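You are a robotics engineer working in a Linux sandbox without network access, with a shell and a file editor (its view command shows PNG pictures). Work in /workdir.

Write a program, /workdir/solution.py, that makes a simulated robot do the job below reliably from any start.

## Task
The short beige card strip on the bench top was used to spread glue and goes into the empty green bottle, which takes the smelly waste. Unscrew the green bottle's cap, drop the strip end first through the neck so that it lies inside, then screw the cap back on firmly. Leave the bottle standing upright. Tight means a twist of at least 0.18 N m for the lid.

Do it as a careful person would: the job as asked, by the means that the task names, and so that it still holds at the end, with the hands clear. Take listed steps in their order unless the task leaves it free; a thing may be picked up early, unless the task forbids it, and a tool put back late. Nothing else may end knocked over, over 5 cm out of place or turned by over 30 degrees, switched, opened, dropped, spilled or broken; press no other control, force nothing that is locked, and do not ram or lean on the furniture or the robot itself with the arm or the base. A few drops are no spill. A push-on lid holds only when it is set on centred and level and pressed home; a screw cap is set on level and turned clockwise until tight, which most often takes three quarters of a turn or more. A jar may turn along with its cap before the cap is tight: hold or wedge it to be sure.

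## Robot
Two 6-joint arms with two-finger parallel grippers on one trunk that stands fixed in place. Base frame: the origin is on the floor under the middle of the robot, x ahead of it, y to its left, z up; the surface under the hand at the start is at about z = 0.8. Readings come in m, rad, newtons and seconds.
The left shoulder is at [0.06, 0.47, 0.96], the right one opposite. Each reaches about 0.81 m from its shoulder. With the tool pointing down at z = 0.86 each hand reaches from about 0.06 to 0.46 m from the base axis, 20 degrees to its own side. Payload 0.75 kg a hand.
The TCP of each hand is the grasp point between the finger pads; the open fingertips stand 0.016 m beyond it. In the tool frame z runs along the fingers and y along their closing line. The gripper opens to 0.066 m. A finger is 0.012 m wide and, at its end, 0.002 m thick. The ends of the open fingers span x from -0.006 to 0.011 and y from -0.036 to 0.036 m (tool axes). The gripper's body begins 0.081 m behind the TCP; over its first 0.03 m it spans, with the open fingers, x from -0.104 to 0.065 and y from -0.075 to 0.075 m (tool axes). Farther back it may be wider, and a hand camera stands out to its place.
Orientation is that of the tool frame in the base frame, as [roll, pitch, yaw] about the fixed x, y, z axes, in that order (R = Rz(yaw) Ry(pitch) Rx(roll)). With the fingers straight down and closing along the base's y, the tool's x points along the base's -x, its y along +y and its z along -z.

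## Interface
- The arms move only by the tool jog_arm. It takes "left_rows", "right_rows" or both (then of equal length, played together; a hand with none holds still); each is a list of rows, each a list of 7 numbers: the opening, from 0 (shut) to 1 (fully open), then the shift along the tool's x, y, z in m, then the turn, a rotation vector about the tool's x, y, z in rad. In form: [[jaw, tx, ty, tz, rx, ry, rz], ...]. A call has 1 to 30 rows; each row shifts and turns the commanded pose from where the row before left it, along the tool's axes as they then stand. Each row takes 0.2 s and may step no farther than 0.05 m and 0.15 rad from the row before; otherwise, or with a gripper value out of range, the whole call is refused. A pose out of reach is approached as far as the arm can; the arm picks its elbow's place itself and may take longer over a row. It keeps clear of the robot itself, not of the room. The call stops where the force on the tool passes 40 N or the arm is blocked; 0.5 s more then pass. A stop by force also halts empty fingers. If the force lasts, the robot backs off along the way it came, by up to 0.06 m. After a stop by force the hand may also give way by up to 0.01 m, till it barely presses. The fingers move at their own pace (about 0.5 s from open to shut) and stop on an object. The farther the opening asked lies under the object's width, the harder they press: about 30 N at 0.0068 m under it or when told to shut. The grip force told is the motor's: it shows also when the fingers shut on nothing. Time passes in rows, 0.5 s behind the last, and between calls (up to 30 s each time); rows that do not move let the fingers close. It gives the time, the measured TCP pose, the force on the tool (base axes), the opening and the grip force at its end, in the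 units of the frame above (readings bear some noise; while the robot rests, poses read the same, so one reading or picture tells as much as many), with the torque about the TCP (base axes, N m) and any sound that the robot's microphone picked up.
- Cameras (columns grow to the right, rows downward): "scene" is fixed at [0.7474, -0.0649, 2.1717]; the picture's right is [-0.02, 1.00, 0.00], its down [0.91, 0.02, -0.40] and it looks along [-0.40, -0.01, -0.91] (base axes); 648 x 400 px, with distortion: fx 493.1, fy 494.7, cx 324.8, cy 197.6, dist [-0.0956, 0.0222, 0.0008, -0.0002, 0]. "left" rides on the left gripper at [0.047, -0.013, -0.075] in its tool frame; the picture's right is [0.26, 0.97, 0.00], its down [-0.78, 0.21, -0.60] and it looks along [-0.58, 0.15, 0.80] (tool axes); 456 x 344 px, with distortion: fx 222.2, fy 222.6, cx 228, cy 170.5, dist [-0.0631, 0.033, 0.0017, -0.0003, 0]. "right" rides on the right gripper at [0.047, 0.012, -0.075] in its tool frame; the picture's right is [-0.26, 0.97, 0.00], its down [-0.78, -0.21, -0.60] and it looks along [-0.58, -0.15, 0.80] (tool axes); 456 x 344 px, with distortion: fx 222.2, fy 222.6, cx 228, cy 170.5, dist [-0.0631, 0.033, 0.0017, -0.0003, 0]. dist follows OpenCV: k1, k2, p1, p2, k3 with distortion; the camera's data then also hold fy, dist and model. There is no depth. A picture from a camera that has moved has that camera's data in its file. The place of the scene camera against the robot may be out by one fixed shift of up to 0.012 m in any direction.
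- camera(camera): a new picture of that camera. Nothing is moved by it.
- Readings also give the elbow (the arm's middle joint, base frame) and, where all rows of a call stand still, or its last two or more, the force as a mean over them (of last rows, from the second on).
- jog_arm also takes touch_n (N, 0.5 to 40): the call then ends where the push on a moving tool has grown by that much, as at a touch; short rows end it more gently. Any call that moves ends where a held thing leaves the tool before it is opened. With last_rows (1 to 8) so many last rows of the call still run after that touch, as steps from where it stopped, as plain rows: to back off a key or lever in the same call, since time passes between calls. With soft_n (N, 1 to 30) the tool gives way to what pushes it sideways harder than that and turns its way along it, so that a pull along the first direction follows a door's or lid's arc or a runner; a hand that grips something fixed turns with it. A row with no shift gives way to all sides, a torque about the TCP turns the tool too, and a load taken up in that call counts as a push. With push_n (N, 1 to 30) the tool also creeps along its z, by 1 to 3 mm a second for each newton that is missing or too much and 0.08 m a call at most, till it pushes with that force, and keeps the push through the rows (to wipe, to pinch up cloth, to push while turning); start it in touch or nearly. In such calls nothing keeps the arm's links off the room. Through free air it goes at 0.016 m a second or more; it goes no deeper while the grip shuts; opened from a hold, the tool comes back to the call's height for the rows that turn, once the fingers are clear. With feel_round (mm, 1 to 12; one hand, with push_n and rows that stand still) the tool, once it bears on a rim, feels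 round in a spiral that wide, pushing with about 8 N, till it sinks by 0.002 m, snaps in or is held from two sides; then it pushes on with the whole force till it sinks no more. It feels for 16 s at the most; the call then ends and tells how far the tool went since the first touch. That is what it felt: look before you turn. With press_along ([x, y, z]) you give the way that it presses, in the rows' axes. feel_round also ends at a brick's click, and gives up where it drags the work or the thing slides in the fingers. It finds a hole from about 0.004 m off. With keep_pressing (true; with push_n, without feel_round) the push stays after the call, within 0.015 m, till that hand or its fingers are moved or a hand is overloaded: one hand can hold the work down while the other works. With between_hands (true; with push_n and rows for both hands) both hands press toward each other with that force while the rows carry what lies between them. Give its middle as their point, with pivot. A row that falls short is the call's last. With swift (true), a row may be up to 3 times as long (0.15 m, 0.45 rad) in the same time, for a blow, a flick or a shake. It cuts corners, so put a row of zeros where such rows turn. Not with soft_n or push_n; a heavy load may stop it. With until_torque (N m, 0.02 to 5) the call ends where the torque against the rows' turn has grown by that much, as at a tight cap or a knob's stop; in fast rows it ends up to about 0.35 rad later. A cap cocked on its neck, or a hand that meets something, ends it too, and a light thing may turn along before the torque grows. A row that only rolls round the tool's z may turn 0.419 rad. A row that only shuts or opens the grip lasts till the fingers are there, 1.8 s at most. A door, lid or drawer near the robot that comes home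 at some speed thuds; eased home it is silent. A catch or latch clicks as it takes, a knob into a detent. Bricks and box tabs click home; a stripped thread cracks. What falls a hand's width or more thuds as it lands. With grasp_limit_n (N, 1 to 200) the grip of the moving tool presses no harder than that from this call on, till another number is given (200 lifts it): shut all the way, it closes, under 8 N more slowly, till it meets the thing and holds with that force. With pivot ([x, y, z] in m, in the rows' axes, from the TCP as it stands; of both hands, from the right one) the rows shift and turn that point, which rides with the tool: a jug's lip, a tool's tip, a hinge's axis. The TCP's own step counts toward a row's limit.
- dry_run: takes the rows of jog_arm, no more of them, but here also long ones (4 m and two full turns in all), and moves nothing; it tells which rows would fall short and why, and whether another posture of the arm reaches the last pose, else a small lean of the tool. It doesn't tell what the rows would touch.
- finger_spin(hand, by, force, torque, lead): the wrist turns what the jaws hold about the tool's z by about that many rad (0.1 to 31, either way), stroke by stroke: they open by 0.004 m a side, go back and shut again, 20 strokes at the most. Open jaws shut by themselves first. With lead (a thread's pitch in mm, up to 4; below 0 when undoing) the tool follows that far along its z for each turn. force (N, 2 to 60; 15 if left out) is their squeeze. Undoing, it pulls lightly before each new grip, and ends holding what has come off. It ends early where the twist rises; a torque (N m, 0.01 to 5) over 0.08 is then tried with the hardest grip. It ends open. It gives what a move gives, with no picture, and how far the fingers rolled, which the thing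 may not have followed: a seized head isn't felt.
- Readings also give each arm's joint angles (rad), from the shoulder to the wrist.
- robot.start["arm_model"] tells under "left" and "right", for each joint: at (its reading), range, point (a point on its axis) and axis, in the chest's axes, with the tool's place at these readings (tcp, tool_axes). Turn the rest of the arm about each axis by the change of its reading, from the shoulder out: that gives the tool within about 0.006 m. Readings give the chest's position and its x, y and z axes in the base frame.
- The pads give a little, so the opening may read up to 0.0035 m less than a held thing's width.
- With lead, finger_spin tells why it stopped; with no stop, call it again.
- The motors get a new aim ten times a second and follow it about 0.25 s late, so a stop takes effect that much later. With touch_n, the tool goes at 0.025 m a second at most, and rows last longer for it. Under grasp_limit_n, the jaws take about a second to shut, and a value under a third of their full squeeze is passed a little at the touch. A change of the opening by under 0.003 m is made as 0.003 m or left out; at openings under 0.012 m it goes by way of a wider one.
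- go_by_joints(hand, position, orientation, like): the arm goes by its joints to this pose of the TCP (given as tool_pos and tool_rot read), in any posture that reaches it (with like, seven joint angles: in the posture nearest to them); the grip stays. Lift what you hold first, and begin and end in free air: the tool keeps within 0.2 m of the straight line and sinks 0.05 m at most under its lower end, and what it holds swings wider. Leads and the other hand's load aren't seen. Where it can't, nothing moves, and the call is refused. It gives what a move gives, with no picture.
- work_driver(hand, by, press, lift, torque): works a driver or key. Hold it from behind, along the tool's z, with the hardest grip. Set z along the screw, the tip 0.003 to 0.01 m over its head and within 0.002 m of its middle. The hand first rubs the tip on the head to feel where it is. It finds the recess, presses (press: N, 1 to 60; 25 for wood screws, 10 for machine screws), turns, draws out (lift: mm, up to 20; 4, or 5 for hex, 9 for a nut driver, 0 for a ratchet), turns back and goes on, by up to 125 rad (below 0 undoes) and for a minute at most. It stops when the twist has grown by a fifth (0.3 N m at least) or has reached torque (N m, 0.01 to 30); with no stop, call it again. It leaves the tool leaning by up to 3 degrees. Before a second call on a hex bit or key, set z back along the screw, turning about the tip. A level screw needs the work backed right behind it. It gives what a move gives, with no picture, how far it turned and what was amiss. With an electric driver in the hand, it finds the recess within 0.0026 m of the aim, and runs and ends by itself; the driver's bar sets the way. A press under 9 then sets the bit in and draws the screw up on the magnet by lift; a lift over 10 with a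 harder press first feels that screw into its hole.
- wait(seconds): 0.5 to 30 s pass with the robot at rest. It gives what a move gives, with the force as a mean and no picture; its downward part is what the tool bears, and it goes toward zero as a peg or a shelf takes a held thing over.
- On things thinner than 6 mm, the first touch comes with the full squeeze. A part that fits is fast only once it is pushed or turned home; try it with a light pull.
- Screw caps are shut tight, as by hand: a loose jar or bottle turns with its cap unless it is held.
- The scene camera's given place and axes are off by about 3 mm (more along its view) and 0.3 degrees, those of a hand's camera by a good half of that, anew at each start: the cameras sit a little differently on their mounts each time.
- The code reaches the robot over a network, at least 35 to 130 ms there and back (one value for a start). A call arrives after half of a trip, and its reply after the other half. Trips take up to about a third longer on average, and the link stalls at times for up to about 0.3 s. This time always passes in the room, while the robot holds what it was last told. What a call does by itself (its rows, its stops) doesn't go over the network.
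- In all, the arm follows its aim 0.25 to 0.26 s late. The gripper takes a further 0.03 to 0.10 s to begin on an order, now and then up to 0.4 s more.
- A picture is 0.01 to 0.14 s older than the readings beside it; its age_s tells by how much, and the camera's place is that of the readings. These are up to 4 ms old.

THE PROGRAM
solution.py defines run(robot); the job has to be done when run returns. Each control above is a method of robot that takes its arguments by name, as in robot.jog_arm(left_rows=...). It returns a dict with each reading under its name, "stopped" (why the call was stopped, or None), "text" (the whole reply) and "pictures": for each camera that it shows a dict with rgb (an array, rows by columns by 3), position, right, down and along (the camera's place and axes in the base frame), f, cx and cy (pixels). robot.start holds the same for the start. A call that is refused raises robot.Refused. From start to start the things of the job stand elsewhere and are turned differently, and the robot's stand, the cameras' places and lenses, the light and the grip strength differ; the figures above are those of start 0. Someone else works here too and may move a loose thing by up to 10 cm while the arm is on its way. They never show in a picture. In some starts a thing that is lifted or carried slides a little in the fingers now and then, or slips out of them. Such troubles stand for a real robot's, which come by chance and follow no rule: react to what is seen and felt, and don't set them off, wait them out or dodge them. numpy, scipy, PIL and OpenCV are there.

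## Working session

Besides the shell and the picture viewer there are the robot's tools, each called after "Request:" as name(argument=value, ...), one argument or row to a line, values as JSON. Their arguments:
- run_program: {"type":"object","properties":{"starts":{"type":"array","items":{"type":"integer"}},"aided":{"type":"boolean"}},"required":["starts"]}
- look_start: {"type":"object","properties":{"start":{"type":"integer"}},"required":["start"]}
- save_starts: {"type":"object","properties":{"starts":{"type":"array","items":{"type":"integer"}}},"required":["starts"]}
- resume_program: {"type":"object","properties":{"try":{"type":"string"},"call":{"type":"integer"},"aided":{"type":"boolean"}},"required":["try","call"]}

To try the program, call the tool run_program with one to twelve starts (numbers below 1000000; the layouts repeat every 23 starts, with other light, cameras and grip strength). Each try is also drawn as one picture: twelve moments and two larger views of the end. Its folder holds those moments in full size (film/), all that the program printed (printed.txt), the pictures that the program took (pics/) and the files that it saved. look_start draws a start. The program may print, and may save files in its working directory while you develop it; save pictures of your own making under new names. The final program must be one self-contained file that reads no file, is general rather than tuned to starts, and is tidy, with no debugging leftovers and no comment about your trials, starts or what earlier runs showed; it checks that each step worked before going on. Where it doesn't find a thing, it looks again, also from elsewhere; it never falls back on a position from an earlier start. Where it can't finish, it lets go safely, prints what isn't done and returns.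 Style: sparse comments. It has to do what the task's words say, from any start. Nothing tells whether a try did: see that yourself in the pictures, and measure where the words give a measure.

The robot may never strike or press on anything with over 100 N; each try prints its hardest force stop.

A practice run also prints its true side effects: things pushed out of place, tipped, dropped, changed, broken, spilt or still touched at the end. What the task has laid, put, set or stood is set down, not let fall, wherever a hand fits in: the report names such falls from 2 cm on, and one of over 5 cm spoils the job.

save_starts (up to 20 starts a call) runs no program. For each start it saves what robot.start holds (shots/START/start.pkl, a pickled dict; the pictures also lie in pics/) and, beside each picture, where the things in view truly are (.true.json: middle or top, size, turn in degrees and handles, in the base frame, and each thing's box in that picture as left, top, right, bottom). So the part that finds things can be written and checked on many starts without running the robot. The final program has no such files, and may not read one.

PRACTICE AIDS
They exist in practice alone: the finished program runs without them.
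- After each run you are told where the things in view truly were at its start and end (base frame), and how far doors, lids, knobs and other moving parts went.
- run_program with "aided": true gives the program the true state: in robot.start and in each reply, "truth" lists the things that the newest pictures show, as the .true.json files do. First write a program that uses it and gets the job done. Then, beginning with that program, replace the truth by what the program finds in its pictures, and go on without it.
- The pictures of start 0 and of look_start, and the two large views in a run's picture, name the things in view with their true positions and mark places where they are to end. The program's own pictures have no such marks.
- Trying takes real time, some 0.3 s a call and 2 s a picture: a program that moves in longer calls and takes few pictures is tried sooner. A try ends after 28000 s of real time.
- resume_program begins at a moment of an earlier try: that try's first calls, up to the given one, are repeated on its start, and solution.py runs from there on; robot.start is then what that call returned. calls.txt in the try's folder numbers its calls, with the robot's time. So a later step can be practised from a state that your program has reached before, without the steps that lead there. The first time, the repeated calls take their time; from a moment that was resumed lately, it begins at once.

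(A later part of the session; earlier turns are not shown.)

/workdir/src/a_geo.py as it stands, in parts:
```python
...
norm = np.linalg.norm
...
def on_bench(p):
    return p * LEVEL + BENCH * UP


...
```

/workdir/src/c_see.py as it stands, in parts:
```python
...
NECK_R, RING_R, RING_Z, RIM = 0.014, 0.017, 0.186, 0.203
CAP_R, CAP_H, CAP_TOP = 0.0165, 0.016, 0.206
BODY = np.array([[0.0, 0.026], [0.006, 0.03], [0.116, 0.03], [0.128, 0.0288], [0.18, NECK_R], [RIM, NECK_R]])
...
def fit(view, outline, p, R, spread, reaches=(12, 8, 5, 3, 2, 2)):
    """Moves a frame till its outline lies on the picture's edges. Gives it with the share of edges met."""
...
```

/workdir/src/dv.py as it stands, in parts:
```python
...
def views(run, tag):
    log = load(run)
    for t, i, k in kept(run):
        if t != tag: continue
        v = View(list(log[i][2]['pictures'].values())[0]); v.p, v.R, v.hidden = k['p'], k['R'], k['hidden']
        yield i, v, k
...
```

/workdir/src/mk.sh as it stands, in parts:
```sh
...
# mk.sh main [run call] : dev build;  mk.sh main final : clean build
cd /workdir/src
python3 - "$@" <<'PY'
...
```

```bash
cd /workdir && tail -8 runs/016_start3/out.txt | cut -c1-190; echo; tail -32 runs/016_start20/out.txt | cut -c1-190; echo; sed -n '/=== drop/,$p' runs/016_start12/out.txt | cut -c1-170 | grep -v innov
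```

```text
  #44 pic right tle [0.311, 0.1, 0.901] -169 0 rip [0.301, 0.003, 0.801] -118 0 lid [0.368, 0.401, 0.821] 48 1
right level innov [-0.3 -1.8 -1. ] [ 0.2 -0.1  0.1] chi 1 [ 0.1  0.1  0.1  1.3 -1.9 -3.1] [-9.4 -2.2  2. ]
strip [(np.float64(0.1), array([0.2944, 0.0028, 0.8   ]), 63)]
  r t88 [ 0.2868 -0.0197  0.8553] err [2.2 0.4 0.4] [-0.1  0.  -0.2] F [1.5 4.7 6. ] gap 0.0399 q [ 1.1  0.4  1.8  0.2  0.4 -0.3]
  r t90 [ 0.2851 -0.021   0.8548] err [ 0.5 -0.9 -0.2] [ 0.2 -0.   0.3] F [ 9.1 14.8 -4.1] gap 0.0399 q [ 1.   0.4  1.8  0.2  0.4 -0.4]
  #47 pic right tle [0.311, 0.1, 0.901] -169 0 rip [0.301, -0.09, 0.801] -110 0 lid [0.368, 0.401, 0.821] 48 1
strip []
SETBACK the strip is not where it was

  #55 pic right tle [0.337, 0.118, 0.901] -139 0 rip [0.502, -0.016, 0.801] -27 0 lid [0.367, 0.396, 0.82] 73 1
strip [(np.float64(0.0), array([ 0.5052, -0.0138,  0.8   ]), 152)]
  r t108 [ 0.4926 -0.0072  0.8298] err [-0.5  0.6  0.2] [-0.1 -0.2 -0.1] F [-12.2 -16.8   3.4] gap 0.04 q [ 1.   1.   0.7 -0.5  1.2  1.3]
  r t110 [ 0.4933 -0.0073  0.8185] err [0.3 0.4 2.9] [ 0.  -0.2  0. ] F [-17.6 -22.5   7.2] gap 0.0403 q [ 1.   1.   0.7 -0.5  1.1  1.3]
  nudge [-0.    -0.    -0.003] [ 0.4933 -0.0071  0.8185] [-5.  -1.1 12.3]
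  nudge [0.     0.     0.0059] [ 0.4933 -0.0072  0.8185] [-2.5 -0.5  6.2]
  #60 pic right tle [0.337, 0.118, 0.901] -139 0 rip [0.502, -0.016, 0.801] -27 0 lid [0.366, 0.396, 0.82] 73 1
  r grip 0 0.0175 5.1 [ 0.4936 -0.0076  0.8185]
  #62 pic right tle [0.337, 0.118, 0.901] -139 0 rip [0.506, -0.014, 0.801] -12 0 lid [0.366, 0.396, 0.819] 73 1
  r t119 [ 0.493  -0.0084  0.8365] err [-0.6 -0.8 -2. ] [0.2 0.6 0.1] F [ 0.6  2.  -8.9] gap 0.0175 q [ 1.   1.   0.7 -0.5  1.2  1.3]
  r t121 [ 0.4939 -0.0095  0.917 ] err [ 0.9 -1.1  0.5] [-0.1 -0.2 -0.1] F [-16.6 -25.4  -4.5] gap 0.0175 q [ 1.   1.   0.6 -0.5  1.4  1.2]
  #65 pic right tle [0.337, 0.118, 0.901] -139 0 rip [0.506, -0.015, 0.9] -12 0 lid [0.366, 0.396, 0.819] 73 1
held strip [-0.     -0.0001  0.0003] [0.4 0.6 0. ] 0.94
  r t132 [0.2527 0.0289 1.072 ] err [-1.  -0.6  0.1] [-0.2 -0.3 -0.1] F [ 2.5 16.5 -1. ] gap 0.0175 q [ 1.4  0.1  1.8 -1.1  0.5 -1.9]
  #68 pic right tle [0.337, 0.118, 0.901] -139 0 rip [0.263, 0.039, 1.058] 85 91 lid [0.366, 0.396, 0.819] 73 1
right level innov [ 0.4  0.3 -1.6] [ 0.  -0.4 -0. ] chi 2 [-0.7  0.1  0.1  1.4  1.2 -0.9] [3.5 3.9 0.2]
bottle [0.3531 0.1381 0.8   ] 0.36 [0.3428 0.1261 0.7939] [0.343  0.1264 0.9969] [-0.1  0.1 -0. ] [np.float64(0.18), np.float64(0.93)]
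  #69 pic right tle [0.337, 0.118, 0.901] -139 0 rip [0.262, 0.038, 1.058] 85 91 lid [0.366, 0.396, 0.819] 73 1
held strip [-0.0001  0.      0.0001] [0.7 0.9 0. ] 1.0
  r t135 [0.2771 0.0544 1.0425] err [-0.8  0.1  0.8] [ 0.1 -0.2 -0.1] F [ -4.9 -14.    0.5] gap 0.0175 q [ 1.3  0.2  1.7 -1.1  0.5 -1.8]
  #71 pic right tle [0.337, 0.118, 0.901] -139 0 rip [0.286, 0.064, 1.029] 101 91 lid [0.366, 0.396, 0.819] 73 1
bottle [0.3528 0.1403 0.8   ] 0.3 [0.3418 0.1268 0.7946] [0.3419 0.1261 0.9976] [ 0.2  0.  -0. ] [np.float64(0.19), np.float64(0.9)]
  r t137 [0.3316 0.1123 1.0449] err [ 0.9 -0.9 -1.4] [-0.1  0.3  0.1] F [ -4.4 -18.   -0.5] gap 0.0175 q [ 1.3  0.4  1.3 -0.8  0.5 -2.2]
  r t138 [0.3305 0.114  1.047 ] err [-0.2  0.8  0.7] [ 0.2 -0.1 -0.2] F [ -2.5 -16.   -0.7] gap 0.0175 q [ 1.3  0.4  1.3 -0.9  0.5 -2.1]
  #74 pic right tle [0.337, 0.118, 0.901] -139 0 rip [0.339, 0.124, 1.033] 108 91 lid [0.366, 0.396, 0.819] 73 1
bottle [0.3416 0.1518 0.8   ] 0.19 [0.3396 0.1266 0.7997] [0.3407 0.1228 1.0027] [ 1.1  0.3 -0. ] [np.float64(0.44), np.float64(0.62)]
  #75 pic right tle [0.337, 0.118, 0.901] -139 0 rip [0.339, 0.124, 1.033] 108 91 lid [0.366, 0.396, 0.819] 73 1
held strip [ 0.     -0.0001 -0.0005] [ 0.7  0.9 -0. ] 0.97
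SOUND heard: thud
STOP stopped in row 8 (right hand): the held thing left the tool; the commanded pose is now the measured one
  r t141 [0.3308 0.1139 1.0237] err [0.1 0.7 7.7] [-0.  -0.2  0.1] F [ 0.8 -2.7 -0.2] gap 0.0 q [ 1.3  0.5  1.4 -0.9  0.4 -2. ]
SETBACK stopped in row 8 (right hand): the held thing left the tool; the commanded pose is now the measured one

===== drop_strip
  #61 pic scene tle [0.339, 0.144, 0.901] -64 0 rip [0.345, -0.037, 0.801] 88 0 lid [0.369, 0.401, 0.824] 147 0
scene strip [(np.float64(0.0), array([ 0.3387, -0.0392,  0.8   ]), 89), (np.float64(21.9), array([ 0.5876, -0.0455,  0.8   ]), 89)]
plan 0.1 ('right', array([0.03, 1.  , 0.  ]), np.float64(0.0), 0.52) [0.334 0.142 0.8  ] [0.334 0.142 0.8  ]
  r grip 0.04 0.04 0.1 [ 0.2682 -0.4537  1.1318]
  r t113 [ 0.2464 -0.1826  1.0477] err [ 0.1 -0.7 -2.3] [-0.6  0.6  0.1] F [-5.  -9.3 -4.9] gap 0.04 q [ 1.  -0.1  1.7  0.   1.4 -0.1]
  #64 pic right tle [0.339, 0.144, 0.901] -64 0 rip [0.345, -0.037, 0.801] 88 0 lid [0.369, 0.402, 0.824] 147 0
strip [(np.float64(0.0), array([ 0.3391, -0.0386,  0.8   ]), 88)]
  r t118 [ 0.337  -0.0705  0.9135] err [-1.1 -0.5 -0.2] [ 0.1  0.  -0.3] F [1.  1.  5.9] gap 0.04 q [ 0.8  0.3  1.8  0.5  0.8 -1.1]
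  #66 pic right tle [0.339, 0.144, 0.901] -64 0 rip [0.345, -0.037, 0.801] 88 0 lid [0.368, 0.402, 0.823] 147 0
strip [(np.float64(0.1), array([ 0.34 , -0.039,  0.8  ]), 88), (np.float64(17.4), array([0.2182, 0.0764, 0.8   ]), 114)]
  r t120 [ 0.3384 -0.0637  0.8548] err [-0.7  1.7 -0.2] [-0.   0.2  0.1] F [2.7 0.5 6.5] gap 0.04 q [ 0.8  0.4  1.8  0.6  0.6 -1.2]
  #68 pic right tle [0.339, 0.144, 0.901] -64 0 rip [0.345, -0.037, 0.801] 88 0 lid [0.368, 0.402, 0.823] 147 0
strip [(np.float64(0.0), array([ 0.3404, -0.0387,  0.8   ]), 89)]
  r t122 [ 0.3418 -0.0551  0.8296] err [1.7 0.  0. ] [-0.1 -0.3 -0.2] F [-7.7 -9.8  4.4] gap 0.04 q [ 0.8  0.5  1.8  0.7  0.6 -1.2]
  r t123 [ 0.339  -0.0551  0.8279] err [-1.1  0.1 -1.7] [0.1 0.1 0.2] F [3.3 1.9 4.2] gap 0.04 q [ 0.8  0.5  1.8  0.7  0.6 -1.3]
  r t124 [ 0.339  -0.0546  0.8288] err [-1.1  0.6 -0.8] [-0.1  0.2  0.2] F [ 0.5  0.6 -9. ] gap 0.04 q [ 0.8  0.5  1.8  0.7  0.6 -1.3]
  r t125 [ 0.3395 -0.0554  0.8294] err [-0.6 -0.3 -0.2] [-0.3 -0.2  0.4] F [ 9.6  9.9 -6.1] gap 0.04 q [ 0.8  0.5  1.8  0.7  0.6 -1.3]
  r t127 [ 0.34   -0.0537  0.8186] err [-0.1  1.5  2.9] [ 0.2  0.3 -0.5] F [0.6 1.1 6.7] gap 0.04 q [ 0.8  0.5  1.8  0.7  0.6 -1.3]
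  nudge [-0.    -0.    -0.003] [ 0.3406 -0.0537  0.8185] [-1.2 -4.7 12.4]
  nudge [0.     0.     0.0059] [ 0.3405 -0.0538  0.8185] [1.3 2.2 2.3]
  #76 pic right tle [0.339, 0.144, 0.901] -64 0 rip [0.345, -0.037, 0.801] 88 0 lid [0.368, 0.402, 0.823] 147 0
  r grip 0 0.0176 4.0 [ 0.34   -0.054   0.8188]
  #78 pic right tle [0.339, 0.144, 0.901] -64 0 rip [0.345, -0.037, 0.801] 89 0 lid [0.368, 0.402, 0.822] 147 0
  r t138 [ 0.3409 -0.0552  0.839 ] err [ 0.9 -1.2  0.2] [-0.4 -0.2 -0. ] F [ 0.7  0.5 -9.6] gap 0.0176 q [ 0.8  0.5  1.8  0.7  0.6 -1.2]
  r t140 [ 0.3396 -0.0561  0.9193] err [-1.3 -0.9  0.3] [ 0.  -0.1  0.1] F [ 0.9  1.7 -9. ] gap 0.0176 q [ 0.8  0.3  1.7  0.5  0.8 -1. ]
  #81 pic right tle [0.339, 0.144, 0.901] -64 0 rip [0.345, -0.039, 0.902] 89 0 lid [0.368, 0.402, 0.822] 147 0
held strip [ 0.0004  0.0002 -0.0019] [ 0.4  0.7 -0. ] 0.97
  r t147 [0.2503 0.0466 1.0733] err [0.4 0.7 0.8] [ 0.2  0.3 -0.1] F [ 2.1  4.2 -5.6] gap 0.0176 q [ 1.3  0.2  1.7 -0.9  0.6 -2. ]
  #83 pic right tle [0.339, 0.144, 0.901] -64 0 rip [0.268, 0.062, 1.059] 109 90 lid [0.367, 0.402, 0.822] 147 0
bottle [0.348  0.1601 0.8   ] 0.38 [0.3383 0.1446 0.795 ] [0.3373 0.1456 0.998 ] [-0.3 -0.3 -0. ] [np.float64(0.16), np.float64(0.94)]
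  #84 pic right tle [0.339, 0.144, 0.901] -64 0 rip [0.268, 0.062, 1.061] 78 91 lid [0.367, 0.402, 0.822] 147 0
held strip [ 0.0006  0.0009 -0.0027] [-0.3 -0.1 -0. ] 0.79
  r t150 [0.2729 0.0725 1.0417] err [ 0.7 -1.  -1.1] [-0.3 -0.4 -0. ] F [ -4.  -12.7   0. ] gap 0.0176 q [ 1.3  0.3  1.6 -1.   0.5 -2. ]
  r t152 [0.2722 0.0739 1.0431] err [-0.1  0.5  0.4] [ 0.2  0.5 -0.1] F [ -4.2 -13.4  -1.9] gap 0.0176 q [ 1.3  0.3  1.6 -1.   0.5 -2. ]
  #87 pic right tle [0.339, 0.144, 0.901] -64 0 rip [0.289, 0.089, 1.029] 120 90 lid [0.367, 0.402, 0.822] 147 0
bottle [0.3507 0.1639 0.8   ] 0.33 [0.3393 0.1453 0.7955] [0.3371 0.1454 0.9985] [-0.  -0.6 -0. ] [np.float64(0.17), np.float64(0.91)]
  r t153 [0.325  0.134  1.0457] err [ 0.2  0.7 -1.5] [-0.3  0.1 -0. ] F [ -5.5 -18.9  -2.8] gap 0.0176 q [ 1.2  0.5  1.2 -0.7  0.6 -2.3]
  #89 pic right tle [0.339, 0.144, 0.901] -64 0 rip [0.343, 0.149, 1.031] 30 90 lid [0.367, 0.402, 0.822] 147 0
bottle [0.3336 0.149  0.8   ] 0.11 [0.3325 0.1464 0.7999] [0.335  0.1423 1.0028] [ 1.2  0.7 -0. ] [np.float64(0.59), np.float64(0.62)]
  #90 pic right tle [0.339, 0.144, 0.901] -64 0 rip [0.343, 0.149, 1.031] 31 90 lid [0.367, 0.402, 0.822] 147 0
held strip [ 0.0003  0.0006 -0.0013] [-0.1  2.5  0. ] 0.86
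  r t157 [0.3254 0.1344 1.0276] err [ 0.5  1.1 13.4] [ 1.  -0.8  0.4] F [-0.7  3.4 10.6] gap 0.0176 q [ 1.2  0.5  1.2 -0.8  0.5 -2.2]
  #92 pic right tle [0.339, 0.144, 0.901] -64 0 rip [0.343, 0.149, 1.028] 51 91 lid [0.367, 0.402, 0.822] 147 0
held strip [-0.0001  0.      0.0026] [-0.1  5.3 -0. ] 0.58
SOUND heard: thud
  r grip 0.04 0.0396 0.1 [0.3254 0.1342 1.0273]
  #94 pic right tle [0.339, 0.144, 0.901] -64 0 rip [0.278, 0.071, 0.801] -149 180 lid [0.367, 0.402, 0.822] 147 0
  r grip 0.066 0.0656 0.1 [0.3254 0.1342 1.0273]
  r t163 [0.3126 0.1186 1.0743] err [  0.4  -0.6 -13. ] [-0.7  0.8 -0.2] F [ 1.7  2.3 -7.2] gap 0.0656 q [ 1.2  0.4  1.2 -0.7  0.6 -2.3]
  #97 pic right tle [0.339, 0.144, 0.901] -64 0 rip [0.278, 0.071, 0.801] -149 180 lid [0.368, 0.402, 0.822] 147 0
===== screw_on
plan 0.1 None [0.334 0.145 0.8  ] [0.334 0.145 0.8  ]
  r grip 0.066 0.0656 0.1 [0.3124 0.1186 1.0753]
  r t173 [ 0.2354 -0.0761  1.0423] err [-0.5 -1.4  2.3] [ 0.1 -0.3  0.1] F [ 2.5  6.7 -3. ] gap 0.0656 q [ 1.1  0.2  1.4  0.   1.5 -0.1]
  #101 pic right tle [0.339, 0.144, 0.901] -64 0 rip [0.278, 0.071, 0.801] -149 180 lid [0.368, 0.402, 0.822] 147 0
bottle [0.3268 0.1293 0.8   ] 1.0 [0.3381 0.1511 0.7952] [0.3383 0.1514 0.9982] [-0.1  0.1  0. ] [np.float64(0.98), np.float64(0.98)]
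  r t176 [0.2731 0.0049 0.999 ] err [ 0.3 -0.4 -1. ] [-0.1 -0.1 -0. ] F [1.2 1.1 5.5] gap 0.0656 q [ 1.1  0.3  1.5  0.   0.9 -0.1]
  #103 pic right tle [0.339, 0.144, 0.901] -64 0 rip [0.278, 0.071, 0.801] -149 180 lid [0.368, 0.402, 0.821] 147 0
bottle [0.337  0.1473 0.8   ] 1.0 [0.3372 0.149  0.7979] [0.3382 0.1488 1.0009] [0.1 0.3 0. ] [np.float64(0.91), np.float64(0.91)]
  r t182 [0.296  0.0492 0.8953] err [3.4 0.6 0.3] [-0.5  0.1 -0.2] F [1.  4.  4.3] gap 0.0656 q [ 1.1  0.6  2.   0.  -0.8 -0. ]
  #105 pic right tle [0.339, 0.144, 0.901] -64 0 rip [0.278, 0.071, 0.801] -149 180 lid [0.368, 0.402, 0.821] 147 0
bottle [0.3408 0.1478 0.8   ] 0.92 [0.3392 0.1459 0.8055] [0.3407 0.1491 1.0084] [-0.9  0.4  0. ] [np.float64(0.76), np.float64(0.76)]
  r t183 [0.3071 0.081  0.8951] err [-1.9  1.8  0.1] [ 0.4 -0.  -0. ] F [ -3.9 -12.7   5.3] gap 0.0656 q [ 1.1  0.6  1.8  0.  -0.8 -0. ]
  r t184 [0.3084 0.0797 0.8933] err [-0.6  0.6 -1.7] [-0.2  0.1  0.5] F [  4.7  12.2 -10.1] gap 0.0656 q [ 1.1  0.6  1.8 -0.  -0.7 -0. ]
  #108 pic right tle [0.339, 0.144, 0.901] -64 0 rip [0.278, 0.071, 0.801] -149 180 lid [0.368, 0.402, 0.821] 147 0
bottle [0.3395 0.1448 0.8   ] 0.9 [0.3384 0.1447 0.8058] [0.3397 0.1477 1.0088] [-0.9  0.4  0. ] [np.float64(0.74), np.float64(0.73)]
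  r t185 [0.3206 0.1008 0.8959] err [2.2 0.2 0.9] [ 0.1 -0.  -0.2] F [ -5.6 -13.7   4.6] gap 0.0656 q [ 1.1  0.7  1.7  0.  -0.7 -0. ]
  r t186 [0.3183 0.1005 0.8944] err [-0.  -0.  -0.6] [ 0.1  0.  -0.2] F [2.6 2.4 6.1] gap 0.0656 q [ 1.1  0.7  1.7  0.  -0.7 -0. ]
  #111 pic right tle [0.339, 0.144, 0.901] -64 0 rip [0.278, 0.071, 0.801] -149 180 lid [0.368, 0.402, 0.821] 148 0
bottle [0.338  0.1446 0.8   ] 0.87 [0.3338 0.1378 0.803 ] [0.3381 0.1446 1.0058] [-1.9  1.2  0. ] [np.float64(0.81), np.float64(0.81)]
  r t189 [0.3354 0.1422 0.8948] err [-1.7 -1.5 -0.2] [-0.3  0.  -0. ] F [ -5.9 -14.7   5.3] gap 0.0656 q [ 1.1  0.8  1.5  0.  -0.6 -0. ]
  r grip 0 0.0563 28.8 [0.3344 0.1432 0.895 ]
  #114 pic left tle [0.338, 0.145, 0.902] -64 0 rip [0.278, 0.071, 0.801] -149 180 lid [0.368, 0.402, 0.821] 148 0
cap [-0.002  -0.0009  0.0036] [ 0.013 -0.001 -1.   ] 1.0
  l t193 [0.3574 0.2857 1.0022] err [-0.4 -0.5  3.6] [ 0.1 -0.7 -0.1] F [  0.    1.6 -10.2] gap 0.031 q [-0.6 -0.1  1.9  0.   1.2 -0.1]
  l t196 [0.3368 0.1428 1.072 ] err [ 0.9  1.8 -3. ] [ 0.1  0.3 -0.1] F [-12.5  15.7 -12.2] gap 0.0308 q [-0.9  0.3  1.2  0.   1.7 -0. ]
  #117 pic left tle [0.339, 0.145, 0.902] -64 0 rip [0.278, 0.071, 0.801] -149 180 lid [0.344, 0.143, 1.063] 99 0
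bottle [0.3328 0.142  0.8   ] 1.0 [0.3334 0.1423 0.7969] [0.333  0.1423 0.9999] [-0.  -0.1 -0. ] [np.float64(0.9), np.float64(0.89)]
  l t203 [0.3334 0.142  1.0621] err [ 0.2 -0.3  2.1] [ 0.  -0.4 -0.2] F [ 13.1 -14.    6.3] gap 0.0308 q [-0.9  0.2  1.2  0.   1.6 -2.8]
  #119 pic left tle [0.339, 0.146, 0.902] -64 0 rip [0.278, 0.071, 0.801] -149 180 lid [0.339, 0.146, 1.053] -100 0
bottle [0.3332 0.1433 0.8   ] 0.99 [0.3315 0.1446 0.8032] [0.3342 0.1436 1.0062] [ 0.3  0.8 -0. ] [np.float64(0.85), np.float64(0.85)]
  l t205 [0.3342 0.1407 1.0391] err [ 0.1 -0.7 -0.8] [-0.4 -0.   0.1] F [ 2.3 -3.1  7.5] gap 0.0308 q [-0.9  0.2  1.3  0.   1.6 -2.8]
  #121 pic left tle [0.339, 0.146, 0.902] -64 0 rip [0.278, 0.071, 0.801] -149 180 lid [0.34, 0.145, 1.03] -100 0
bottle [0.3379 0.1357 0.8   ] 1.0 [0.3318 0.1438 0.8038] [0.3341 0.1433 1.0068] [ 0.2  0.6 -0. ] [np.float64(0.87), np.float64(0.87)]
  #122 pic left tle [0.339, 0.146, 0.902] -64 0 rip [0.278, 0.071, 0.801] -149 180 lid [0.34, 0.145, 1.03] -100 0
cap [-0.0019 -0.0007  0.0034] [-0.01   0.001 -1.   ] 0.77
  l t207 [0.3338 0.1409 1.0305] err [-0.2 -0.1  0. ] [0.3 0.5 0. ] F [ 3.3 -2.4  8. ] gap 0.0308 q [-0.9  0.3  1.3  0.   1.6 -2.8]
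  #124 pic left tle [0.339, 0.146, 0.902] -64 0 rip [0.278, 0.071, 0.801] -149 180 lid [0.34, 0.145, 1.021] -100 1
bottle [0.3392 0.1341 0.8   ] 1.0 [0.332  0.1442 0.8043] [0.3344 0.1428 1.0073] [ 0.4  0.7 -0. ] [np.float64(0.85), np.float64(0.85)]
  l t208 [0.3345 0.1414 1.0304] err [ 0.2  0.8 -0.5] [ 0.1 -0.1 -0. ] F [ 12.8 -13.9   3.7] gap 0.0308 q [-0.9  0.2  1.3  0.   1.5 -2.8]
  l t211 [0.3344 0.1394 1.0199] err [ 0.1 -1.2  3. ] [-0.1 -0.3 -0. ] F [ 5.6 -5.6 14.5] gap 0.0308 q [-0.9  0.2  1.4  0.   1.5 -2.8]
  #127 pic left tle [0.339, 0.146, 0.901] -64 0 rip [0.278, 0.071, 0.801] -149 180 lid [0.34, 0.143, 1.011] -100 0
  l roll t220 [0.3283 0.1375 1.0204] 2.79 F [-7.8  3.3 10.5] [0.14 0.22 0.13] gap 0.0308
turned 321.36136497750914 None [ 0.37  0.69 -0.14]
  #130 pic left tle [0.35, 0.142, 0.903] -65 5 rip [0.278, 0.071, 0.801] -149 180 lid [0.333, 0.141, 1.012] -60 6
SOUND heard: thud, thud, thud
  l grip 0.066 0.066 0.1 [0.3279 0.1377 1.0203]
  l t225 [0.3331 0.1382 1.0716] err [ 5.3  0.5 -8.7] [0.7 0.1 0. ] F [-12.5  14.6 -11.6] gap 0.066 q [-0.9  0.3  1.2  0.   1.7  2.8]
  #133 pic left tle [0.34, 0.146, 0.902] -63 2 rip [0.278, 0.071, 0.801] -149 180
bottle [0.3335 0.1448 0.8   ] 1.0 [0.3309 0.1448 0.7999] [0.3377 0.145  1.0028] [-0.   1.9  0. ] [np.float64(0.67), np.float64(0.67)]
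  l t235 [0.27   0.4507 1.1324] err [0.  0.7 2.4] [ 0.2 -0.7 -0.3] F [11.1 -1.4  7.9] gap 0.066 q [-0.1 -0.4  1.8  0.   1.8 -0.1]
===== put_back
  r grip 0.066 0.066 0.1 [0.3358 0.1444 0.8934]
  r t239 [0.2999 0.0593 0.8934] err [ 1.  -3.  -0.1] [ 0.  -0.1  0. ] F [  4.9  12.6 -10.3] gap 0.066 q [ 1.1  0.6  1.9  0.  -0.8 -0. ]
  r t245 [ 0.2651 -0.4486  1.1283] err [-4.9  1.4 -1.7] [ 0.8 -0.6  0.1] F [ 2.3  1.7 -6.9] gap 0.066 q [ 0.1 -0.5  1.8  0.   1.8  0.1]
  l grip 0.05 0.0499 0.1 [0.2684 0.4512 1.1315]
  l t250 [0.3348 0.1447 1.0755] err [ 0.8 -0.2  0.5] [-0.1  0.6 -0.4] F [-11.9  14.3 -10.3] gap 0.0499 q [-0.9  0.3  1.2  0.   1.7 -0. ]
  #141 pic left tle [0.337, 0.146, 0.901] -63 0 rip [0.278, 0.071, 0.801] -149 180
bottle [0.3325 0.1413 0.8   ] 1.0 [0.3307 0.1433 0.7985] [0.3316 0.1428 1.0015] [ 0.1  0.2 -0. ] [np.float64(0.63), np.float64(0.63)]
  l t253 [0.3316 0.1425 1.0626] err [ 0.5 -0.6  2.6] [ 0.2 -0.5  0.1] F [ 15.4 -17.4   9.8] gap 0.0499 q [-0.9  0.2  1.2  0.   1.6 -0. ]
  #143 pic left tle [0.337, 0.146, 0.901] -63 0 rip [0.278, 0.071, 0.801] -149 180
bottle [0.3321 0.1421 0.8   ] 1.0 [0.3307 0.1431 0.7985] [0.3322 0.1426 1.0014] [0.2 0.4 0. ] [np.float64(0.6), np.float64(0.61)]
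  l t257 [0.3327 0.1426 1.0338] err [0.5 0.  2.4] [-0.4 -0.1 -0.2] F [ 11.8 -15.5   6.9] gap 0.0499 q [-0.9  0.2  1.3  0.   1.5 -0. ]
  #145 pic left tle [0.337, 0.146, 0.901] -63 0 rip [0.278, 0.071, 0.801] -149 180
bottle [0.3293 0.1444 0.8   ] 1.0 [0.3304 0.1434 0.7907] [0.3314 0.1431 0.9937] [ 0.1  0.3 -0. ] [np.float64(0.59), np.float64(0.55)]
  l t258 [0.3315 0.1437 0.9961] err [ 0.1  0.6 -3.5] [ 0.2  0.1 -0.1] F [-1.3  0.4  3.8] gap 0.0499 q [-0.9  0.2  1.5  0.   1.4 -0. ]
  l t259 [0.3309 0.1443 0.9994] err [-0.5  1.2 -0.3] [0.4 0.1 0.4] F [-0.6  1.1 -9.5] gap 0.0499 q [-0.9  0.2  1.5  0.   1.4 -0. ]
  l t260 [0.3307 0.1425 1.0009] err [-0.6 -0.6  1.2] [-0.2  0.   0.1] F [ 0.3  0.  -7.5] gap 0.0499 q [-0.9  0.2  1.5  0.   1.4 -0. ]
  #149 pic left tle [0.337, 0.146, 0.901] -63 0 rip [0.278, 0.071, 0.801] -149 180
  l grip 0 0.0262 29.3 [0.3316 0.141  1.002 ]
  l t264 [0.3306 0.1421 1.0135] err [-1.   1.  -2.6] [ 0.2  0.2 -0. ] F [-0.5  0.9 -9.5] gap 0.0262 q [-0.9  0.2  1.4  0.   1.5 -0. ]
  l t265 [0.3307 0.1413 1.0177] err [-1.   0.2  1.7] [ 0.1  0.2 -0.1] F [ -1.4   2.3 -10.7] gap 0.0262 q [-0.9  0.2  1.4  0.   1.5 -0. ]
  l t269 [0.4102 0.2699 1.0153] err [ 0.3 -3.1 -0.7] [-0.5 -0.3  0.1] F [-15.7   8.7  -8.3] gap 0.0262 q [-0.5  0.2  1.5  0.   1.4  0.3]
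  l t271 [0.411  0.2755 1.0013] err [1.1 2.5 1.3] [ 0.3 -0.1  0. ] F [ 2.2 -2.5  6.5] gap 0.0262 q [-0.5  0.2  1.6  0.   1.4  0.4]
  nudge [-0.    -0.    -0.003] [0.412  0.2749 1.0006] [ 8.5 -5.8 17.9]
  nudge [0.    0.    0.004] [0.4119 0.2754 1.0007] [ 1.3 -1.6  5.6]
  l grip 0.066 0.066 0.0 [0.412  0.2754 1.0008]
  l t278 [0.4104 0.2771 1.0611] err [-1.6  1.7  0.3] [0.3 0.4 0. ] F [-16.1   9.2 -10.6] gap 0.066 q [-0.5  0.1  1.4  0.   1.6  0.4]
  l t281 [0.2675 0.4494 1.1325] err [-2.5 -0.6  2.5] [-0.1 -0.6  0. ] F [11.8 -2.8  8. ] gap 0.066 q [-0.1 -0.5  1.8  0.   1.8 -0.1]
  #160 pic scene tle [0.418, 0.278, 0.901] -64 0 rip [0.278, 0.071, 0.801] -149 180
scene bottle [0.4164 0.2799 0.8   ] 1.0
Done
```

```bash
cd /workdir && cat > /tmp/cal.py <<'E'
import sys; sys.path.insert(0,'/workdir/src')
from dv import *
import c_see as C
from scipy.optimize import least_squares
V=[]
for run,skip in (('015',(64,67,92,61)),('016_start3',()),('016_start20',(74,)),('016_start12',(89,133,141,143,145))):
    for i,v,k in views(run,'bottle'):
        if i not in skip: V.append((run,i,v,k))
print(len(V))
P=dict(NECK_R=.014,RING_R=.017,RING_Z=.186,L0=.033,L1=.098,K1=.116,K2=.128,KR=.0288,CZ=.18,CAP_R=.0165,R=.03)
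def put(P):
    for n in ('NECK_R','RING_R','RING_Z','CAP_R'): setattr(C,n,P[n])
    C.LABEL=(P['L0'],P['L1']); C.BODY=np.array([[0,.026],[.006,P['R']],[P['K1'],P['R']],[P['K2'],P['KR']],[P['CZ'],P['NECK_R']],[.203,P['NECK_R']]])
    C.CAP=np.array([[-.016,P['CAP_R']],[0,P['CAP_R']]]); C.CAPPED=np.r_[C.BODY[:-1],[[.19-1e-5,P['NECK_R']]],C.CAP+[.206,0]]
put(P)
# residuals by part with the foot height held near the bench
for run,i,v,k in V:
    p,R,q=fit(v,partial(C.bottle_outline,capped=k['capped']),on_bench(k['foot']),np.eye(3),[.02,.02,.0003,.003,.003],(5,3,2,2))
    d=v.dbg; X=d['X']; r=np.hypot(X[:,0],X[:,1]); z=X[:,2]; mm=norm(p+X@R.T-v.p,axis=1)/222*1e3; res=d['res']*mm; ok=(d['height']>6)
    parts=dict(l0=abs(z-.033)<1e-4,l1=abs(z-.098)<1e-4,ring=abs(z-.186)<1e-4,top=z>.2029,neck=(z>.19)&(z<.2029),cone=(z>.13)&(z<.18),cyl=(z<.116)&(abs(z-.033)>1e-4)&(abs(z-.098)>1e-4))
    print(run[-4:],i,k['side'][0],int(k['capped']),'eye',(v.p-p).round(2),'q%.2f'%q,' '.join('%s %5.2f'%(n,np.median(res[m&ok])) if (m&ok).sum()>4 else ' '*(len(n)+6) for n,m in parts.items()))
E
python3 /tmp/cal.py
```

```text
53
015 7 r 1 eye [-0.14 -0.27  0.31] q0.74 l0 -0.43 l1 -0.17 ring -1.46 top -1.51 neck  0.12 cone -0.76 cyl  0.07
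015 9 r 1 eye [-0.1  -0.21  0.25] q0.87 l0 -0.47 l1 -0.01 ring -2.08 top -0.63 neck  0.18 cone -0.19 cyl  0.38
015 11 r 1 eye [-0.08 -0.16  0.06] q0.68                              top -0.08 neck -0.21 cone  0.54 cyl -0.03
015 14 r 1 eye [-0.07 -0.13  0.06] q0.68                              top -0.15 neck -0.11 cone  0.73 cyl  0.02
015 18 r 1 eye [-0.06 -0.11  0.06] q0.62                              top -0.15 neck  0.13 cone  0.94 cyl  0.06
015 23 l 1 eye [-0.1   0.12  0.36] q0.84 l0 -1.11 l1  0.84 ring -0.30 top -0.46 neck -0.16 cone  0.07 cyl  0.23
015 25 l 1 eye [ 0.05 -0.02  0.33] q0.69                   ring -0.03 top -0.49 neck  0.32            cyl -0.18
015 27 l 1 eye [ 0.05 -0.02  0.31] q0.59                   ring -0.36 top -0.44 neck  0.35 cone  1.05 cyl -0.02
015 78 r 0 eye [-0.13 -0.27  0.32] q0.72 l0 -0.58 l1 -0.21 ring  1.69 top -3.43 neck -1.50 cone -0.74 cyl -0.08
015 80 r 0 eye [-0.1  -0.21  0.24] q0.76 l0 -0.46 l1 -0.15 ring  0.99 top -1.47 neck -1.19 cone -0.22 cyl  0.29
015 82 r 0 eye [-0.08 -0.16  0.06] q0.64                              top -0.21 neck -1.28 cone  0.72 cyl  0.07
015 85 r 0 eye [-0.07 -0.13  0.06] q0.62                              top -0.32 neck -1.16 cone  0.74 cyl  0.16
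015 87 r 0 eye [-0.06 -0.11  0.06] q0.63                              top -0.36 neck -0.50 cone  0.83 cyl  0.18
art3 7 r 1 eye [-0.14 -0.27  0.31] q0.74 l0 -0.51 l1 -0.21 ring -1.53 top -1.32 neck  0.10 cone -0.70 cyl  0.08
art3 9 r 1 eye [-0.1  -0.21  0.25] q0.85 l0 -0.46 l1 -0.07 ring -1.92 top -0.79 neck  0.17 cone -0.16 cyl  0.42
art3 11 r 1 eye [-0.08 -0.17  0.06] q0.71                              top -0.12 neck -0.35 cone  0.49 cyl -0.02
art3 15 r 1 eye [-0.07 -0.13  0.06] q0.71                              top -0.16 neck -0.20 cone  0.78 cyl  0.06
art3 17 r 1 eye [-0.06 -0.12  0.06] q0.70                              top -0.17 neck -0.03 cone  0.73 cyl  0.11
art3 22 l 1 eye [-0.04  0.03  0.35] q0.58                   ring -0.12 top -0.36 neck -0.39            cyl -0.99
art3 24 l 1 eye [ 0.05 -0.02  0.33] q0.69                   ring -0.16 top -0.49 neck  0.44            cyl -0.18
art3 26 l 1 eye [ 0.04 -0.02  0.31] q0.76                   ring -0.05 top -0.26 neck  0.10 cone  1.55 cyl -0.18
rt20 7 r 1 eye [-0.17 -0.23  0.31] q0.71 l0 -0.23 l1 -0.06 ring -2.14 top -1.02 neck -0.44 cone -0.90 cyl  0.27
rt20 9 r 1 eye [-0.14 -0.19  0.24] q0.85 l0 -0.17 l1  0.07 ring -1.33 top -0.68 neck -0.04 cone -0.65 cyl  0.77
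rt20 11 r 1 eye [-0.11 -0.15  0.06] q0.75                              top -0.18 neck -0.57 cone  0.15 cyl -0.15
rt20 14 r 1 eye [-0.09 -0.12  0.06] q0.75                              top -0.21 neck -0.64 cone  0.45 cyl  0.04
rt20 17 r 1 eye [-0.08 -0.1   0.06] q0.74                              top -0.25 neck -0.31 cone  0.61 cyl  0.07
rt20 31 l 1 eye [-0.03  0.04  0.35] q0.70                   ring -0.95 top -0.41 neck -0.83            cyl -0.32
rt20 33 l 1 eye [ 0.05 -0.02  0.34] q0.74                   ring -0.41 top -0.11 neck -0.06            cyl  0.13
rt20 35 l 1 eye [ 0.05 -0.02  0.31] q0.83                   ring -0.16 top -0.22 neck -0.05 cone  1.38 cyl  0.00
rt20 68 r 0 eye [-0.1  -0.13  0.35] q0.67                   ring -1.29 top -0.23 neck -1.16 cone  0.05          
rt20 71 r 0 eye [-0.08 -0.11  0.32] q0.70                   ring -1.11 top -0.20 neck  0.49 cone  0.02 cyl -0.33
rt12 7 l 1 eye [-0.05  0.02  0.35] q0.77                   ring -0.41 top -0.33 neck -0.05            cyl  0.02
rt12 9 l 1 eye [-0.05  0.01  0.34] q0.76                   ring -0.33 top -0.32 neck  0.20            cyl -0.14
rt12 12 l 1 eye [-0.05  0.01  0.3 ] q0.69                   ring -0.38 top -0.55 neck  0.15 cone  1.43 cyl -0.07
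rt12 27 r 1 eye [-0.14 -0.27  0.31] q0.75 l0 -0.24 l1  0.06 ring -2.03 top -0.92 neck  0.23 cone -0.79 cyl  0.12
rt12 29 r 1 eye [-0.11 -0.21  0.25] q0.80 l0 -0.17 l1  0.01 ring -2.61 top -0.76 neck -0.22 cone -0.18 cyl  0.55
rt12 31 r 1 eye [-0.09 -0.16  0.06] q0.71                              top -0.08 neck -0.49 cone -0.09 cyl  0.08
rt12 34 r 1 eye [-0.07 -0.13  0.06] q0.77                              top -0.23 neck -0.18 cone  0.02 cyl  0.18
rt12 38 r 1 eye [-0.06 -0.11  0.06] q0.66                              top -0.40 neck -0.21 cone -0.10 cyl  0.15
rt12 43 l 1 eye [-0.03  0.03  0.35] q0.74                   ring -0.48 top -0.43                       cyl -0.07
rt12 45 l 1 eye [ 0.05 -0.02  0.34] q0.70                   ring -1.48 top -0.26                       cyl -0.70
rt12 47 l 1 eye [ 0.05 -0.02  0.3 ] q0.61                   ring -1.18 top -0.55 neck  0.08 cone  1.13 cyl -0.15
rt12 83 r 0 eye [-0.1  -0.13  0.35] q0.86                   ring -0.87 top -0.48 neck -1.00 cone -0.13          
rt12 87 r 0 eye [-0.08 -0.11  0.32] q0.72                   ring -0.67 top -0.24 neck -0.85 cone  0.71          
rt12 101 r 0 eye [-0.13 -0.27  0.31] q0.71 l0 -0.22 l1 -0.02 ring  1.20 top -3.37 neck -1.59 cone -0.72 cyl  0.21
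rt12 103 r 0 eye [-0.11 -0.21  0.24] q0.73 l0 -0.19 l1  0.06 ring  0.85 top -1.52 neck -1.50 cone -0.19 cyl  0.48
rt12 105 r 0 eye [-0.09 -0.16  0.06] q0.65                              top -0.14 neck -1.33 cone  0.36 cyl  0.40
rt12 108 r 0 eye [-0.07 -0.13  0.06] q0.57                              top -0.32 neck -1.20 cone  0.62 cyl  0.26
rt12 111 r 0 eye [-0.06 -0.11  0.06] q0.47                              top -2.07 neck -1.33 cone -0.07 cyl -0.04
rt12 117 l 0 eye [-0.04  0.03  0.35] q0.83                   ring -0.14 top -0.85                       cyl -0.09
rt12 119 l 0 eye [ 0.03 -0.04  0.34] q0.77                   ring -0.08 top  0.01            cone  1.69 cyl -0.14
rt12 121 l 0 eye [ 0.03 -0.04  0.31] q0.78                   ring -0.08                      cone  0.99 cyl  0.00
rt12 124 l 0 eye [ 0.03 -0.04  0.31] q0.69                   ring -0.00                      cone  1.09 cyl  0.02
```

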